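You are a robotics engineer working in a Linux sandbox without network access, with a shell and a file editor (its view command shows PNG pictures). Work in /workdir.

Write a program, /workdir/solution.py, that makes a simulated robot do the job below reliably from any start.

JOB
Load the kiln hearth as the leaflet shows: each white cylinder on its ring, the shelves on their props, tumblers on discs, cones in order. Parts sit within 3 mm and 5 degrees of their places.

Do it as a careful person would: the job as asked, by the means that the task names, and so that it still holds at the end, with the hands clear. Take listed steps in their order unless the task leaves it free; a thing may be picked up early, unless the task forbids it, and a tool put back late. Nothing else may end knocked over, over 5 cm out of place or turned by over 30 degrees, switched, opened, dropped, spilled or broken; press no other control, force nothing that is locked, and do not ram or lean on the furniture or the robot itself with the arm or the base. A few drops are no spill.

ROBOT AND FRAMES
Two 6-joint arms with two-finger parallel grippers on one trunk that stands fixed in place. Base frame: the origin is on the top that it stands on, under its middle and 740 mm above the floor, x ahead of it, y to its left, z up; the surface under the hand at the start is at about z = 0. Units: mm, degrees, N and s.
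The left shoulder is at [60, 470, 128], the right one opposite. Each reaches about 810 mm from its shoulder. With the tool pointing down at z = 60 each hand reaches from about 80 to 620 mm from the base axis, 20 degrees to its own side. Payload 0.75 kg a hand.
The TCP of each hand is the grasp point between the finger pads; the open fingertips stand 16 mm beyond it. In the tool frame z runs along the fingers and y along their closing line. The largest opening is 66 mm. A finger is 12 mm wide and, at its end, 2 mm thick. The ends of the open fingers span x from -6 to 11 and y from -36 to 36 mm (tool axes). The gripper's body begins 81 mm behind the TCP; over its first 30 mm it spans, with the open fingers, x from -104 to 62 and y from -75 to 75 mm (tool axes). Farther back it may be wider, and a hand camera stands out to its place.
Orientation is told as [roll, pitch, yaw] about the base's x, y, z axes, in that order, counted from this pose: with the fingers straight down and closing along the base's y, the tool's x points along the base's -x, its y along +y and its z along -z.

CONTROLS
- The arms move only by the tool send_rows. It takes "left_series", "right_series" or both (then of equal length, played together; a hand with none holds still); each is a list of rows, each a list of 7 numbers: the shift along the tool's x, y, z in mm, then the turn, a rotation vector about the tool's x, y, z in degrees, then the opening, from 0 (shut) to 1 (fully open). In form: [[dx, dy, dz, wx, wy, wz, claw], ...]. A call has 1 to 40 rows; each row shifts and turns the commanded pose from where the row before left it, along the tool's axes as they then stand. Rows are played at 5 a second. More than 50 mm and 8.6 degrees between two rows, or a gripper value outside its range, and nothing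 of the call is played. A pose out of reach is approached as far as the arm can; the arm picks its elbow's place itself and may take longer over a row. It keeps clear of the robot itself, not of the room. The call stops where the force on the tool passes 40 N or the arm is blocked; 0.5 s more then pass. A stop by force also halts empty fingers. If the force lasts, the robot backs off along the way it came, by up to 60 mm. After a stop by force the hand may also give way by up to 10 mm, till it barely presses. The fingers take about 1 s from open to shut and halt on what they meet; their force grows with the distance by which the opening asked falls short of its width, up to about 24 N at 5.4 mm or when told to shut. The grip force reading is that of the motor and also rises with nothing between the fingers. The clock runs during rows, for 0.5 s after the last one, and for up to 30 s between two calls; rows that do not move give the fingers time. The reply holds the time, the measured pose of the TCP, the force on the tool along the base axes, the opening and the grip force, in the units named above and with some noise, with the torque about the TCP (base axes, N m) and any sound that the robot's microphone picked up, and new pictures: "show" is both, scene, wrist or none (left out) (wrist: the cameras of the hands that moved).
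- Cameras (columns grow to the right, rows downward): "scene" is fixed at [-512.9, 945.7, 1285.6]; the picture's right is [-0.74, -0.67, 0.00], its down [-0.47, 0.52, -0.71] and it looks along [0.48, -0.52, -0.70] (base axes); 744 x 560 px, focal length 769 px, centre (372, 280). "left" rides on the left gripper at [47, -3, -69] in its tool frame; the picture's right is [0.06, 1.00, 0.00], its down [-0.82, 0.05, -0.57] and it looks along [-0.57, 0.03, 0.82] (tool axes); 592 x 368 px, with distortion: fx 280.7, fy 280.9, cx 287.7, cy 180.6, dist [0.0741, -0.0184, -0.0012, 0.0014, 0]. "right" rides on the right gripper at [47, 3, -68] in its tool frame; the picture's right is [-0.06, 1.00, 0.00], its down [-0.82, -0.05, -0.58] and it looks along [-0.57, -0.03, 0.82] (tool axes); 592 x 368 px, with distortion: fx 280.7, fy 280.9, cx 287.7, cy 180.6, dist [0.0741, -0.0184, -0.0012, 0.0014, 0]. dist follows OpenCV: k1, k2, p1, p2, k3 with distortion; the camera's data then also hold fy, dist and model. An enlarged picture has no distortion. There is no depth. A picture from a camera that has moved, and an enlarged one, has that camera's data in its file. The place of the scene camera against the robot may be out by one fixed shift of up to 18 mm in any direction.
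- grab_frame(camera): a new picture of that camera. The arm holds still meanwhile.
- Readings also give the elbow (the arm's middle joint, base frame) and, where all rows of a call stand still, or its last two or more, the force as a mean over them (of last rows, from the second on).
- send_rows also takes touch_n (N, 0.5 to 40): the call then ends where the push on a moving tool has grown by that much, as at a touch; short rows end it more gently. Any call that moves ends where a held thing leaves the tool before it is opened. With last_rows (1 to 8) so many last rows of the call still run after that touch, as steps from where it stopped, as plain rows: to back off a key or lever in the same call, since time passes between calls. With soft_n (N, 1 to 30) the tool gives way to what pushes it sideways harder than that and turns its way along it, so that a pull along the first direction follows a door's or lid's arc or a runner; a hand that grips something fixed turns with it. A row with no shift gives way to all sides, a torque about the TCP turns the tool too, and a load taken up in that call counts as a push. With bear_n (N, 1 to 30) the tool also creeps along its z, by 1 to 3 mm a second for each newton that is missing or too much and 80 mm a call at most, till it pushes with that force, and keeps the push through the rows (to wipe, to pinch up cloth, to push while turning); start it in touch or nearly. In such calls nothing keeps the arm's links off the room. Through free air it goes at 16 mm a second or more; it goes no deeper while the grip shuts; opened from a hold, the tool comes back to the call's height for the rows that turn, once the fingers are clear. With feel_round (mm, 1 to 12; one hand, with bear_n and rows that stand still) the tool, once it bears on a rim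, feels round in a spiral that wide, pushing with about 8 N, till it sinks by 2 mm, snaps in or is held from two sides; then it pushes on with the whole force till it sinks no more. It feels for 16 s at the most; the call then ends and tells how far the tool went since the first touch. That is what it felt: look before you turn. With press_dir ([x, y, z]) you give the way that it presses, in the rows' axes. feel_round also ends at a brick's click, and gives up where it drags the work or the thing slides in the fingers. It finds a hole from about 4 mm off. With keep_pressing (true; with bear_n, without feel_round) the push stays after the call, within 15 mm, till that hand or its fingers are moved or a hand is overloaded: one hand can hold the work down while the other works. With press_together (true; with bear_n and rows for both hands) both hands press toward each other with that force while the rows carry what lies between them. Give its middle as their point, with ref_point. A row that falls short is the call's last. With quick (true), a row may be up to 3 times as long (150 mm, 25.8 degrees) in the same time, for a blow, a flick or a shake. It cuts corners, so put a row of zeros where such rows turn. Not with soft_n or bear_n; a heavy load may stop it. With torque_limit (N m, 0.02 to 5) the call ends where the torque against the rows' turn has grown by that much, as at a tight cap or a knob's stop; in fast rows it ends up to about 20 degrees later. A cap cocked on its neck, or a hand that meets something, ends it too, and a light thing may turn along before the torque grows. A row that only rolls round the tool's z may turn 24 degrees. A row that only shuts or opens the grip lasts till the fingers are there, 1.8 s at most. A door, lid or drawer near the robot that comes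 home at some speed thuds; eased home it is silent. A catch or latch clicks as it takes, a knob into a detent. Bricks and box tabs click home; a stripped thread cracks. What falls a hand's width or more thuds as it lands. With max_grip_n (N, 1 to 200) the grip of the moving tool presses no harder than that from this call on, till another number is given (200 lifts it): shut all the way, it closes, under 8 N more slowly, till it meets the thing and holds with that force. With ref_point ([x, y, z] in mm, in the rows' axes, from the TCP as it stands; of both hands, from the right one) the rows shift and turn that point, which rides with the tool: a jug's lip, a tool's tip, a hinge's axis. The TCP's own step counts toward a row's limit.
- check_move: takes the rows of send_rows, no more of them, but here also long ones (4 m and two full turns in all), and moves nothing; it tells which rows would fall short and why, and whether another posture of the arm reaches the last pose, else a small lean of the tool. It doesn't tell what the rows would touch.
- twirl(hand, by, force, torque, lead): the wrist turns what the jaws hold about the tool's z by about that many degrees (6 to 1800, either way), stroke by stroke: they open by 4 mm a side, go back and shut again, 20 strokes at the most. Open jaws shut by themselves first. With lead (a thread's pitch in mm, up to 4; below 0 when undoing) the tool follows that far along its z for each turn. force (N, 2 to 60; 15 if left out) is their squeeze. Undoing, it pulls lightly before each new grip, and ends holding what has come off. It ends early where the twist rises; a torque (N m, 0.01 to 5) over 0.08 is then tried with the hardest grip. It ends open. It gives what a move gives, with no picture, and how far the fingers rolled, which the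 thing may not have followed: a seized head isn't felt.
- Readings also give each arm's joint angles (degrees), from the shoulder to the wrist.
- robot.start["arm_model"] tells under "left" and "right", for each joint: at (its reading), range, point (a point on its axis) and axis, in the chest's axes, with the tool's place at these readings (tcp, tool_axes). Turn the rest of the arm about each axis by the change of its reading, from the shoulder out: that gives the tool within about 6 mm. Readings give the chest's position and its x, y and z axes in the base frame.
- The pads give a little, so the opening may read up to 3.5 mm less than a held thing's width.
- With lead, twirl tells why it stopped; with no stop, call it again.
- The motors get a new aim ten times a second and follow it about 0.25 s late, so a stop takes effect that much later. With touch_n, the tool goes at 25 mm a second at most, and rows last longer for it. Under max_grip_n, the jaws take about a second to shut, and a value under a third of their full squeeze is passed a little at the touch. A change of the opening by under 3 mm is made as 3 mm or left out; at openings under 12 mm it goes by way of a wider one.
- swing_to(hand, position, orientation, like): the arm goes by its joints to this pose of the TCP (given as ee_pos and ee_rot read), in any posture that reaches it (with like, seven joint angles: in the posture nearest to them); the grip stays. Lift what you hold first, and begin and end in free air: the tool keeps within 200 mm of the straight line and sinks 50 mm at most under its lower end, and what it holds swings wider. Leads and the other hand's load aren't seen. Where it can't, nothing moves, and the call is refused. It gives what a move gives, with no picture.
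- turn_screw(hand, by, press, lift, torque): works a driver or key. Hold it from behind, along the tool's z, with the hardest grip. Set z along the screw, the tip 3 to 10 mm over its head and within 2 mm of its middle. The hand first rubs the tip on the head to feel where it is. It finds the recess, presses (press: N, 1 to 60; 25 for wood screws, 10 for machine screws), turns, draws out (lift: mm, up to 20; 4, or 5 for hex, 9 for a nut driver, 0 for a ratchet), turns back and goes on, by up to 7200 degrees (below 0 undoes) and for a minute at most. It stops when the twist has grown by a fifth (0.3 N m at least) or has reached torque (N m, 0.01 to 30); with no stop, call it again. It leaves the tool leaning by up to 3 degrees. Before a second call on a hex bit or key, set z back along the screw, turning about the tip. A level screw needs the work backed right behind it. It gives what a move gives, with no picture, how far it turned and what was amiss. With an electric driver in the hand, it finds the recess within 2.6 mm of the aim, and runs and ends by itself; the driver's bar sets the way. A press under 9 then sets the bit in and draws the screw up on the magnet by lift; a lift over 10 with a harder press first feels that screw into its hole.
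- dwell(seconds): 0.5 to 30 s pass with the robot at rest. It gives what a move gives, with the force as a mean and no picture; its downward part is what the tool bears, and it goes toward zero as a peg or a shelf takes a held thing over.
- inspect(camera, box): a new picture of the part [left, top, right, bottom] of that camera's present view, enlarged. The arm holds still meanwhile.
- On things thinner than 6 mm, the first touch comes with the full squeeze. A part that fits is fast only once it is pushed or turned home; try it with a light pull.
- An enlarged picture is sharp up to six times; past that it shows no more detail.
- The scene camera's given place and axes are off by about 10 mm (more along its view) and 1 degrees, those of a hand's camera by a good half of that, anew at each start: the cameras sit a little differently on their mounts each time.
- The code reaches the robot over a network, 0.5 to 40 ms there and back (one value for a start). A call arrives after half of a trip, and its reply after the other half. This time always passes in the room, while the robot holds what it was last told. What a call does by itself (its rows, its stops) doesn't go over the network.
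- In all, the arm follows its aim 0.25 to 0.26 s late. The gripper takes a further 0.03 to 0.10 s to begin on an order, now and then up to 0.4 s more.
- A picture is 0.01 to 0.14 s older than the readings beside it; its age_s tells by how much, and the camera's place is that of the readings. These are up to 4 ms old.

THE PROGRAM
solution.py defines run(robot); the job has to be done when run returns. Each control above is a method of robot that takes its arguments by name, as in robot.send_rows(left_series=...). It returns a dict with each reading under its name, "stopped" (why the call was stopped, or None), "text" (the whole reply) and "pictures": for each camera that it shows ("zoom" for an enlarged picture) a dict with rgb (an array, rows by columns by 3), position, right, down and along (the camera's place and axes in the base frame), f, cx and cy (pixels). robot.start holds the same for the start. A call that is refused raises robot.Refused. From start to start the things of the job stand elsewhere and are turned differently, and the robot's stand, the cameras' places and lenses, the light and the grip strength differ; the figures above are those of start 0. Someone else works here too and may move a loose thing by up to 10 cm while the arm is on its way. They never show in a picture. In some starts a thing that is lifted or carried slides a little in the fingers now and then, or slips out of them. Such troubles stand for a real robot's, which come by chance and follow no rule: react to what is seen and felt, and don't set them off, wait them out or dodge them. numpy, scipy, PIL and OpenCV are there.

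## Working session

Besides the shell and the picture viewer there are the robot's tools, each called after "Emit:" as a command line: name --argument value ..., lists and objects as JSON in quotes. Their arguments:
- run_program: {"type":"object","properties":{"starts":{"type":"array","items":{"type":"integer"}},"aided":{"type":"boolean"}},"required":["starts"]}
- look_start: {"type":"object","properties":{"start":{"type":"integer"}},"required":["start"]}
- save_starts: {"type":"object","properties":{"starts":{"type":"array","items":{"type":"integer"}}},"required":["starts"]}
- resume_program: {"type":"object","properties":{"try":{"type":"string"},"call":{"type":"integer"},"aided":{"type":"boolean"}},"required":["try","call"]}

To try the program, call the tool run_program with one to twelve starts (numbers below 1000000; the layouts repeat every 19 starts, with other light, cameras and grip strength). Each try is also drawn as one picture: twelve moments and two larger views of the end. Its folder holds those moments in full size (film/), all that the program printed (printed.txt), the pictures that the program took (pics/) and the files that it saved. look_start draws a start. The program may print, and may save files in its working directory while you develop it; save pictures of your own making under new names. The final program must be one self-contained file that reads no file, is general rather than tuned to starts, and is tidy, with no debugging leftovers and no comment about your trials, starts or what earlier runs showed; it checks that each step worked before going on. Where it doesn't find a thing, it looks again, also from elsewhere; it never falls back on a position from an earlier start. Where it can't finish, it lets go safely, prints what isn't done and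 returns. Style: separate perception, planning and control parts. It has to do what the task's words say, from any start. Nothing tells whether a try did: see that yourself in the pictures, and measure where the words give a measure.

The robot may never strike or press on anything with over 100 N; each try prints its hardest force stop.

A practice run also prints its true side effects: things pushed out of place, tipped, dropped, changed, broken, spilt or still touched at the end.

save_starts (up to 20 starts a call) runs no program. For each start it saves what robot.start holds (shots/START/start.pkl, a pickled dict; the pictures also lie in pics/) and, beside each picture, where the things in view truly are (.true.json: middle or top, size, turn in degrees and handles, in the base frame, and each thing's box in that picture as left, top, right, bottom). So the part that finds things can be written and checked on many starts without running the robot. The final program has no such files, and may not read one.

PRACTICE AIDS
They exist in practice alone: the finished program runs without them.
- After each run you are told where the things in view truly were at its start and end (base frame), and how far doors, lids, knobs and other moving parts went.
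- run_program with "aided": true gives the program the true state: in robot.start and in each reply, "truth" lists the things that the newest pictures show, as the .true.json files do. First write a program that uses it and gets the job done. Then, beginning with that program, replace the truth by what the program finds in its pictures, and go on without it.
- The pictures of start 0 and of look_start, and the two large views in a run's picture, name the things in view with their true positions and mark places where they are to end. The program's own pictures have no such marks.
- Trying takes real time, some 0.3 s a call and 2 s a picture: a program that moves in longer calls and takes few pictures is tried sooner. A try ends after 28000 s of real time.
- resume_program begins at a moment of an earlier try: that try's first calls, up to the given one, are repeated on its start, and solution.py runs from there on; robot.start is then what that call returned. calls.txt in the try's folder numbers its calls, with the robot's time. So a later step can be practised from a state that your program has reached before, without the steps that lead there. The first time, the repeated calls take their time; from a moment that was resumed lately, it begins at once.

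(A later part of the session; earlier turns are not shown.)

```bash
cd /workdir; sed -n 1,290p src/d2_finder.py
```

```text
# ======================================================================================================
# Perception: finding the fixtures and the parts
# ======================================================================================================

WORKTOP = (np.array([340.0, 0.0]), 390.0, 760.0)   # the middle and the half sizes of the area to search
GRID = 3.0
WARM = unit([1.0, -1.0])   # how the light from the boards tints what lies in the shade
SEARCH_ORDER = [[SHELF, DISC, GREEN, BLUE, *CONES, TILE], [WIDE, MEDIUM, NARROW, PROP], [PLAQUE]]


def balance_colours(views):
    """Take the commonest colour on the table, in the views of one camera, as its neutral grey."""
    grid = level_grid(*WORKTOP, 12)
    tints = np.vstack([view.tints(grid[view.sees(grid)]) + view.neutral for view in views])
    tints = tints[np.isfinite(tints[:, 0])]
    neutral = np.median(tints, 0)
    for width in (0.15, 0.08, 0.05, 0.05):
        neutral = np.average(tints, 0, np.exp(-(np.linalg.norm(tints - neutral, axis=1) / width) ** 4) + 1e-9)
    for view in views:
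        view.neutral = neutral
    return neutral


def likeness(tints, kind):
    """How well colours match a kind's, from 0 to 1; the light may make it paler, and the shade warmer."""
    miss, spread = tints - kind.tint, 0.08 + kind.mottle
    miss = miss - np.clip(miss @ WARM, 0, 0.1 * kind.vivid)[:, None] * WARM
    paler = miss @ unit(kind.tint)
    square = (dot(miss, miss) - paler ** 2) / spread ** 2 + (paler / (spread + 0.25 * np.linalg.norm(kind.tint))) ** 2
    return np.nan_to_num(np.exp(-0.5 * square), nan=0.1 if kind.vivid else 0.7)


def colour_match(views, thing, others):
    """How well the pictures show the part's colour where it is supposed to be, and, if it is vivid, round about."""
    solid = thing.shape.solids[-1]
    points = transform(thing.pose, solid.centre + 0.7 * (solid.surface[::3] - solid.centre))
    within, round_about = [], []
    for view in views:
        within += list(likeness(view.tints(points[view.sees(points, others)]), thing.kind))
        if thing.kind.vivid:
            halo = (points[::2, None] + polygon(12, 4) @ view.pose[:3, :2].T).reshape(-1, 3)
            halo = halo[view.contains(halo) & ~thing.hides(2 * halo - view.eye, view.eye, 3.0)]
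            round_about += list(likeness(view.tints(halo), thing.kind))
    return np.mean(within or 0.0), np.mean(round_about or 0.0)


def showing(views, body, others=(), most=8):
    """The views that show the body best."""
    points = transform(body.pose, body.shape.thinned(24).samples[:, :3])
    near = [view for view in views if view.contains(points).any()]
    worth = np.array([view.sees(points, others).mean() * (view.focal / np.linalg.norm(view.eye - body.position)) ** 0.5
                      for view in near])
    return [near[index] for index in np.argsort(-worth)[:most] if worth[index] > 0]


class Scan:
    """A shape's turns, tried at a patch of places in some views, and the evidence for each."""

    def __init__(self, shape, poses, places, step, views, coverage=1.0):
        middle = places.mean(0)
        self.shape, self.step, self.views, self.weights = shape, step, views, (coverage + 0.7) ** -0.8
        self.poses, self.offsets = shifted(poses, middle), places - middle
        self.ratings = np.zeros((len(poses), len(places)))


def run_scans(views, scans):
    for view in views:
        for scan in scans:
            if view in scan.views:
                scan.ratings += scan.weights * rate_poses(view, scan.shape, scan.poses, scan.offsets, scan.step)
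        for cell in [cell for cell in view.charts if cell == "powers" or cell < 4]:
            del view.charts[cell]


def patches(places, size):
    """The places' indices, grouped by their level and by squares of the size."""
    keys = np.floor(places / [size, size, 1]) @ [1, 1e3, 1e6]
    return [np.flatnonzero(keys == key) for key in np.unique(keys)]


def best_poses(scans, count, apart):
    """The best rated poses of the scans that lie apart from each other."""
    if not scans:
        return []
    poses = np.concatenate([shifted(scan.poses[scan.ratings.argmax(0)], scan.offsets) for scan in scans])
    ratings = np.concatenate([scan.ratings.max(0) for scan in scans])
    return [poses[column] for _, column in best_ratings(ratings[None], poses[:, :3, 3], count, apart)]


def find_fixtures(views, wanted, hearth):
    """The level poses of large things, each given as its shape and the middle of the area where it may be."""
    poses = np.array([flat_pose(0, 0, 0, yaw) for yaw in np.arange(-12, 13, 3)])
    scans = []
    for shape, middle in wanted:
        grid, thin = level_grid(middle, 140, 220, 8.0), shape.thinned(180)
        near = showing(views, Body(shape, flat_pose(*middle)), most=24)
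        scans.append([Scan(thin, poses, grid[patch], 8.0, near) for patch in patches(grid, 150)])
    run_scans(views, sum(scans, []))
    found = []
    for (shape, _), own in zip(wanted, scans):
        trials = [Body(shape, pose) for pose in best_poses(own, 4, 14)]
        fits = [register(showing(views, body, most=20), [body], body.position, (15, 15, 1, 0.2, 0.2, 3), 9, [hearth],
                         play=0.7) for body in trials]
        fit, body = max(zip(fits, trials), key=lambda pair: pair[0].merit)
        pose = fit.shift @ body.pose
        found.append((Body(shape, flat_pose(*pose[:2, 3], 0, yaw_of(pose))), fit))
    return found


def resting_places(grid, supports):
    """The points of a level grid, raised to the top of what lies there; both levels near an edge."""
    places, covered = [], np.zeros(len(grid), bool)
    tops = [(transform(body.pose, solid.corners)[:, 2].max(), body, solid) for body in supports
            for solid in body.shape.solids if np.ptp(solid.corners, axis=0)[:2].min() > 28]
    for top, body, solid in sorted(tops, key=lambda entry: -entry[0]):
        inside = transform(inverse(body.pose), grid)
        inside[:, 2] = solid.centre[2]
        planes = solid.planes[np.abs(solid.planes[:, 2]) < 0.5]
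        depth = (inside @ planes[:, :3].T + planes[:, 3]).max(1)
        places.append(grid[~covered & (depth < 5)] + Z * round(top))
        covered |= depth < -5
    return np.vstack([*places, grid[~covered]])


def busy(views, places):
    """Which places have unexplained edges near them in most views, unlike the bare table."""
    votes, seen = np.zeros(len(places)), np.zeros(len(places))
    for view in views:
        inside = np.flatnonzero(view.contains(places))
        if len(inside):
            pixels, depth = view.project(places[inside])
            edged = ((view.tensor[::2, ::2, 0] + view.tensor[::2, ::2, 2] * 1.0) * TENSOR_UNIT > FAINT_EDGE ** 2)
            free = cv2.distanceTransform(~edged | view.blanked[::2, ::2], cv2.DIST_L2, 3)
            columns, rows = (pixels / 2).astype(int).T
            votes[inside] += 2 * free[rows, columns] * depth / view.focal < 30
            seen[inside] += 1
    return votes > 0.6 * seen


def shows_colour(views, sights, kind, points):
    """At which points a kind's colour shows in a good share of the views that have a sight of them."""
    votes, seen = np.zeros(len(points)), np.zeros(len(points))
    for view, sight in zip(views, sights):
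        inside = np.flatnonzero(sight & view.contains(points))
        votes[inside] += likeness(view.tints(points[inside]), kind) > 0.2
        seen[inside] += 1
    return votes > 0.3 * seen


def rest_scans(views, kind, down, places, sights):
    """Scans for a kind lying with one direction down, at those places where its colour shows."""
    rest = kind.resting(down, 0, 0, 0, 0)
    extent = np.ptp(transform(rest, kind.shape.corners), axis=0)
    step = 2 * GRID if np.sort(extent)[1] > 40 else GRID
    stride = min(20, np.degrees(3 * step / extent[:2].max()))
    poses = np.array([kind.resting(down, 0, 0, 0, yaw) for yaw in kind.yaws(down, stride)])
    keep = np.all(np.round(places[:, :2] / GRID) % round(step / GRID) == 0, axis=1)
    places, sights = places[keep], sights[:, keep]
    if kind is SHELF and down is kind.rests[0]:
        racked = places[:, 2] == BOARD_TOP
        places, sights = places[racked] + Z * (SLAT_TOP - BOARD_TOP), sights[:, racked]
    likely = shows_colour(views, sights, kind, places + rest[:3, 3])
    places, sights, thin = places[likely], sights[:, likely], kind.shape.thinned(100)
    scans = []
    for patch in patches(places, 100):
        if kind is SHELF:
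            near = showing(views, Body(thin, shifted(rest, places[patch].mean(0))))
            scans.append(Scan(thin, poses, places[patch], step, near))
            continue
        shares = sights[:, patch].mean(1)
        chosen = [index for index in np.argsort(-shares) if shares[index] > 0.15]
        chosen = chosen[:np.searchsorted(np.cumsum(shares[chosen]), 4.5) + 1]
        scans.append(Scan(thin, poses, places[patch], step, [views[index] for index in chosen],
                          sights[chosen][:, patch].sum(0)))
    return scans


def resting_heights(kind, ground, places):
    """How high a part's centre of mass lies over places (columns) in its tumbles (rows); NaN where it would topple."""
    slack, heights = 0.3 * kind.grain, np.zeros((len(kind.tumbles), len(places)), np.float32)
    narrow, wide = ground.widened(-slack), ground.widened(1.5 * slack)
    origins = ground.indices(places)[:, None] - ground.indices(300 * X)
    for row, points in zip(heights, kind.undersides):
        cells = origins + ground.indices(points + 300 * X)
        row[:] = (narrow.take(cells, mode="clip") - points[:, 2]).max(1)
        touching = row[:, None] + points[:, 2] - wide.take(cells, mode="clip") < 0.7 * kind.grain
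        row[~(touching @ (points[:, :2] @ polygon(1, 8).T > -slack)).all(1)] = np.nan
    return heights


def tumbled_poses(views, kind, grid, others):
    """For places of a grid, the best rated pose in which a kind can rest anyhow on other bodies; the best first."""
    ground, step, levels = HeightMap(others), GRID * round(0.65 * kind.grain / GRID), np.arange(4, 220, 8)
    grid = grid[np.all(np.round(grid[:, :2]) % step == 0, axis=1)]
    grid = grid[busy(views, grid + np.outer(ground.height(grid) + 10, Z))]
    above = levels - ground.height(grid)[:, None]
    likely = (above > -4) & (above < kind.shape.bounds[1])
    points = (grid[:, None] + np.outer(levels, Z))[likely]
    likely[likely] = shows_colour(views, (view.open_to(points, ()) for view in views), kind, points)
    grid, likely, thin = grid[likely.any(1)], likely[likely.any(1)], kind.shape.thinned(60)
    poses, best = np.zeros((len(grid), 4, 4)), np.zeros(len(grid))
    for patch in patches(grid, 170):
        heights, middle = resting_heights(kind, ground, grid[patch]), grid[patch].mean(0)
        heights[~likely[patch, np.nan_to_num(heights // 8).astype(int).clip(0, len(levels) - 1)]] = np.nan
        ratings = np.zeros_like(heights)
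        for view in showing(views, Body(thin, make_pose(position=middle + 30 * Z)), most=10):
            ratings += rate_poses(view, thin, shifted(kind.tumbles, middle), grid[patch] - middle, step, heights)
            view.charts.pop("powers", None)
        rows, best[patch] = ratings.argmax(0), ratings.max(0)
        poses[patch] = shifted(kind.tumbles[rows], grid[patch] + np.outer(heights[rows, np.arange(len(rows))], Z))
    return poses[np.argsort(-best)[:(best > 0).sum()]]


@dataclass
class Candidate:
    part: Part
    fit: Fit
    likeness: float   # of the colour within its outline
    blending: float   # the same round about it: high among the folds of a cloth of its colour

    @property
    def colour(self):
        return self.likeness - self.blending

    @property
    def credible(self):
        return self.fit.support > 0.45 and self.colour > 0.35 and self.fit.evidence > 25

    @property
    def plain(self):
        return self.credible and self.fit.support > 0.66


def examine(views, thing, others, reach=6.0, play=0.6):
    """Fit a part to the views: as it would lie on a level, or leaning if that fits clearly better."""
    views = showing(views, thing, others)

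    def fit_from(start, sink, lean):
        return register(views, [thing], thing.position, (8, 8, sink, lean, lean, 12), reach, others, start, play)

    fit = fit_from(np.eye(4), 1.5, 0.8)
    if fit.support > 0.17 and (thing.kind is not SHELF or abs(thing.pose[2, 2]) < 0.9999):
        leaning = fit_from(fit.shift, 5, 10)
        if leaning.merit > fit.merit + 0.05 * fit.evidence:
            level = motion(twist_between(np.eye(4), leaning.shift, thing.position) * [1, 1, 0, 0, 0, 1], thing.position)
            fit = max(fit, fit_from(level, 1.5, 0.8), key=lambda f: f.merit)
            fit = leaning if leaning.merit > fit.merit + 0.05 * fit.evidence else fit
    found = part(thing.kind, fit.shift @ thing.pose)
    return Candidate(found, fit, *colour_match(views, found, others))


def examine_with_twins(views, thing, others):
    first = examine(views, thing, others)
    rivals = [examine(views, twin, others, reach) for twin in twins(first.part, others) for reach in (3.0, 6.0)
              if first.fit.support > 0.35]
    return max([first, *rivals], key=lambda candidate: candidate.fit.merit)


def overlap(a, b, depth=4.0):
    """Whether two bodies reach into each other, or a part has sunk into a fixture."""
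    if not isinstance(b, Part):
        return b.distance(a.position[None])[0] < -2 or b.distance(a.corners).min() < -8
    if np.linalg.norm(a.position - b.position) > a.shape.bounds[1] + b.shape.bounds[1] + 20:
        return False
    if {a.kind, b.kind} - {*CONES} == {PLAQUE} and abs(a.position[2] - b.position[2]) > 22:   # a cone in its socket
        return False
    inner = [np.vstack([transform(body.pose, s.centre + (s.surface - s.centre) * share)
                        for s in body.shape.solids for share in (1.0, 0.5, 0.0)]) for body in (a, b)]
    thin = min(np.ptp(s.corners, axis=0).min() for body in (a, b) for s in body.shape.solids)
    return min(a.distance(inner[1]).min(), b.distance(inner[0]).min()) < -min(depth, 0.4 * thin)


def blends_in(views, thing, others):
    within, round_about = colour_match(showing(views, thing, others), thing, others)
    return round_about > max(0.2, 0.45 * within)


def ranked_candidates(views, kind, scans, count, others):
    """Examine a kind's best rated poses till so many are plainly there or the tries are used up."""
    candidates = []
    for pose in best_poses(scans, 100, 12):
        plain = [candidate.part for candidate in candidates if candidate.plain]
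        if len(plain) >= count or len(candidates) >= 2 * count + 3:
            break
        guess, known = part(kind, pose), [*others, *plain]
        if not any(overlap(guess, body, 9.0) for body in plain) and not blends_in(views, guess, known):
            candidates.append(examine_with_twins(views, guess, known))
    return candidates
```

```bash
cd /workdir; sed -n 316,402p src/d2_finder.py; grep -n "class HeightMap" -A50 src/a_geometry.py; cat dev/rec.py; grep -h "mem=" runs/055_start366/log.txt | sed -n '1p;$p'
```

```text
    return [examine_with_twins(views, guess, others) for guess in leaders]


def best_explanation(views, candidates, missing, others):
    """The credible candidates that explain the most without reaching into each other."""
    chosen = []
    for candidate in sorted(candidates, key=lambda c: -c.fit.merit * c.colour):
        kind, known = candidate.part.kind, [*others, *(c.part for c in chosen)]
        if candidate.fit.support > 0.3 and sum(c.part.kind is kind for c in chosen) < missing[kind]:
            if not any(overlap(candidate.part, body) for body in [GROUND, *known]):
                if not candidate.plain:
                    candidate = examine(views, candidate.part, known, 3.0)
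                if candidate.credible:
                    chosen.append(candidate)
    return chosen


def find_parts(views, missing, hints, grid, supports, others):
    """Look for the missing parts (a count for each kind) among the other bodies: as hinted, and over a grid of places.

    What is plainly seen in its usual way of lying is accepted first, which narrows the search for the rest.
    """
    def at_rest(kinds, rank):
        free = np.all([c.part.distance(places + 4 * Z) > 3 for c in found] + [places[:, 2] >= 0], axis=0)
        scans = {kind: rest_scans(views, kind, down, places[free], sights[:, free])
                 for kind in kinds for down in (kind.rests + kind.leans)[rank:rank + 1]}
        run_scans(views, sum(scans.values(), []))
        return [c for kind in scans for c in ranked_candidates(views, kind, scans[kind], lacking[kind], known)]

    def tumbled(kinds):
        return [c for kind in kinds for c in tumbled_candidates(views, kind, grid, lacking[kind], known)]

    blank_edges(views, others, (), 2.5)
    places = resting_places(grid, supports)
    places = places[np.min([body.distance(places + 4 * Z) for body in others if body not in supports], axis=0) > 0]
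    places = places[busy(views, places + 10 * Z)]
    tall = [body for body in others if body.shape is LEAFLET]
    sights = np.array([view.open_to(places + 20 * Z, tall) for view in views])
    found, doubtful, lacking, known = [], [examine(views, hint, others) for hint in hints], dict(missing), list(others)
    ranks = max(len(kind.rests + kind.leans) for kind in missing)
    for rank, group in itertools.product(range(ranks + 1), SEARCH_ORDER):
        kinds = [kind for kind in group if lacking.get(kind)]
        if kinds:
            fresh = at_rest(kinds, rank) if rank < ranks else tumbled(kinds)
            chosen = best_explanation(views, doubtful + fresh, lacking, known)
            doubtful = [candidate for candidate in chosen if not candidate.plain]
            for candidate in chosen:
                if candidate.plain:
                    blank_edges(views, [candidate.part], known, 2.5)
                    found.append(candidate)
                    known.append(candidate.part)
                    lacking[candidate.part.kind] -= 1
    return found + doubtful


def find_clutter(views, known, table):
    """Bodies for whatever else lies on the table: the space that is coloured, not grey, in every view of it."""
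    step, levels = 10.0, (12, 28, 44, 60, 76)
    grid = level_grid(*WORKTOP, step)
    grid = grid[table.distance(grid - 20 * Z) < -9]
    points = np.vstack([grid + Z * level for level in levels])
    points = points[np.min([body.distance(points) for body in known], axis=0) > 10]
    votes, seen = np.zeros(len(points)), np.zeros(len(points))
    for view in views:
        explained = np.zeros(view.size[::-1], np.uint8)
        for corners in (transform(body.pose, solid.corners) for body in known for solid in body.shape.solids):
            pixels, depth = view.project(corners)
            if depth.min() > 10:
                cv2.fillConvexPoly(explained, cv2.convexHull(pixels.astype(np.int32)), 1)
        explained = cv2.dilate(explained, np.ones((9, 9), np.uint8))
        inside = np.flatnonzero(view.open_to(points, ()))
        pixels = view.project(points[inside])[0]
        on_table = table.distance(view.on_level(pixels, -20)) < 0
        coloured = np.linalg.norm(np.nan_to_num(view.tints(points[inside])), axis=1) > 0.3
        counts = ~explained[tuple(pixels.astype(int).T[::-1])].astype(bool) & (on_table | ~coloured)
        votes[inside] += coloured & counts
        seen[inside] += counts
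    points = points[(votes >= 2) & (votes > 0.85 * seen)]
    if len(points) < 2:
        return []
    groups = fcluster(linkage(points), 1.7 * step, "distance")
    cell = block((-step, -step, -16), (step, step, 12)).corners
    heaps = [points[groups == group] for group in np.unique(groups)]
    return [Body(solids_shape(Solid((heap[:, None] + cell).reshape(-1, 3))), np.eye(4))
            for heap in heaps if len(heap) >= 12 and heap[:, 2].min() <= levels[1]]
329:class HeightMap:
330-    """The tops of bodies over the table."""
331-
332-    CELL, ORIGIN, SIZE = 1.5, np.array([-200.0, -960.0]), np.array([740, 1280])
333-
334-    def __init__(self, bodies):
335-        self.heights = np.zeros(self.SIZE, np.float32)
336-        for body in bodies:
337-            for solid in body.shape.solids:
338-                self.draw(solid, body.pose)
339-
340-    def cells(self, points):
341-        return np.clip(((points[..., :2] - self.ORIGIN) / self.CELL + 0.5).astype(np.int32), 0, self.SIZE - 1)
342-
343-    def indices(self, points):
344-        return self.cells(points) @ [self.SIZE[1], 1]
345-
346-    def draw(self, solid, pose):
347-        cells = self.cells(transform(pose, solid.corners))
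348-        (x0, y0), (x1, y1) = cells.min(0), cells.max(0) + 1
349-        xs, ys = (np.arange(a, b, dtype=np.float32) * self.CELL + origin
350-                  for a, b, origin in zip((x0, y0), (x1, y1), self.ORIGIN))
351-        top, bottom = np.full((2, len(xs), len(ys)), [[[2000]], [[-2000]]], np.float32)
352-        for nx, ny, nz, offset in solid.planes @ inverse(pose):
353-            level = -(nx * xs[:, None] + ny * ys + offset - 0.3 * np.hypot(nx, ny)) / (nz if abs(nz) > 1e-4 else 1e-4)
354-            top, bottom = (np.minimum(top, level), bottom) if nz > -1e-4 else (top, np.maximum(bottom, level))
355-        patch = self.heights[x0:x1, y0:y1]
356-        patch[...] = np.maximum(patch, np.where(top >= bottom, top, 0))
357-
358-    def height(self, points):
359-        return self.heights.ravel()[self.indices(points)]
360-
361-    def widened(self, margin):
362-        """The heights, in the order of the indices, with everything wider by a margin; narrower if it is negative."""
363-        kernel = cv2.getStructuringElement(cv2.MORPH_ELLIPSE, (2 * round(abs(margin) / self.CELL) + 1,) * 2)
364-        return (cv2.dilate if margin > 0 else cv2.erode)(self.heights, kernel).ravel()
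"""records every call (without pictures) to calls.pkl (streamed)"""
import pickle,time,numpy as np
def slim(r):
    return {**r,'text':'','pictures':{k:{a:b for a,b in p.items() if a!='rgb'} for k,p in r.get('pictures',{}).items()}}
class Rec:
    def __init__(s,robot,keep=True):
        s.r=robot; s.start=robot.start; s.Refused=robot.Refused; s.f=open('calls.pkl','wb'); s.n=0; s.truth=[]
        pickle.dump(('start',{},slim(robot.start)),s.f)
    def __getattr__(s,name):
        def call(**kw):
            s.n+=1
            try: r=getattr(s.r,name)(**kw)
            except s.Refused as e:
                pickle.dump((name,kw,'REFUSED '+str(e)),s.f); s.f.flush(); raise
            pickle.dump((name,kw,slim(r)),s.f); s.f.flush()
            if r.get('truth'): s.truth=(s.truth+[(s.n,r['truth'])])[-12:]
            return r
        return call
def load(path):
    f=open(path,'rb'); out=[]
    while True:
        try: out.append(pickle.load(f))
        except EOFError: return out
[121] CHECKPOINT t=163 cpu=144 mem=388
[1314] END 18 t=1881 cpu=267 mem=495
```

```bash
cd /workdir; ls; wc -l src/*.py; free -m; cat solution.py; ls runs | tail -15
```

```text
data
data_bak
dev
layouts.txt
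more.txt
pics
resume.txt
runs
shots
solution.py
solution_v032.py
solution_v054.py
src
src_ctx10
src_ctx11
src_ctx12
src_ctx13
src_ctx14
src_ctx15
src_ctx16
src_ctx6
src_ctx8
src_ctx9
start0
   364 src/a_geometry.py
   166 src/b1_robot.py
   255 src/b2_things.py
   290 src/c_vision.py
   174 src/d1_calibration.py
   400 src/d2_finder.py
   260 src/d3_tracking.py
   137 src/e1_routes.py
   210 src/e2_grasps.py
   275 src/e3_transfers.py
   156 src/f1_arm.py
    62 src/g1_cell.py
   204 src/g2_survey.py
   317 src/g3_handling.py
   129 src/h_job.py
  3399 total
               total        used        free      shared  buff/cache   available
Mem:            3984         425        2953          13         898        3558
Swap:              0           0           0
import sys; sys.path.insert(0,'/workdir/dev')
from live import *
def run(robot):
    job=begin(robot)
    try:
        if job.world.table is None: job.prepare()
        job.work()
    except Exception:
        log(traceback.format_exc()); print(traceback.format_exc()[-200:])
    job.withdraw(); dump(job,'end.pkl')
    log('END',len(job.world.loaded),f"t={max(x.reply['time_s'] for x in job.cell.arms):.0f} cpu={time.process_time():.0f} mem={resource.getrusage(0).ru_maxrss//1000}")
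    print('loaded',len(job.world.loaded))
052_start355
053_start342
054_start355
055_start361
055_start362
055_start364
055_start366
055_start371
055_start373
055_start374
055_start375
055_start376
055_start377
055_start378
055_start379
```

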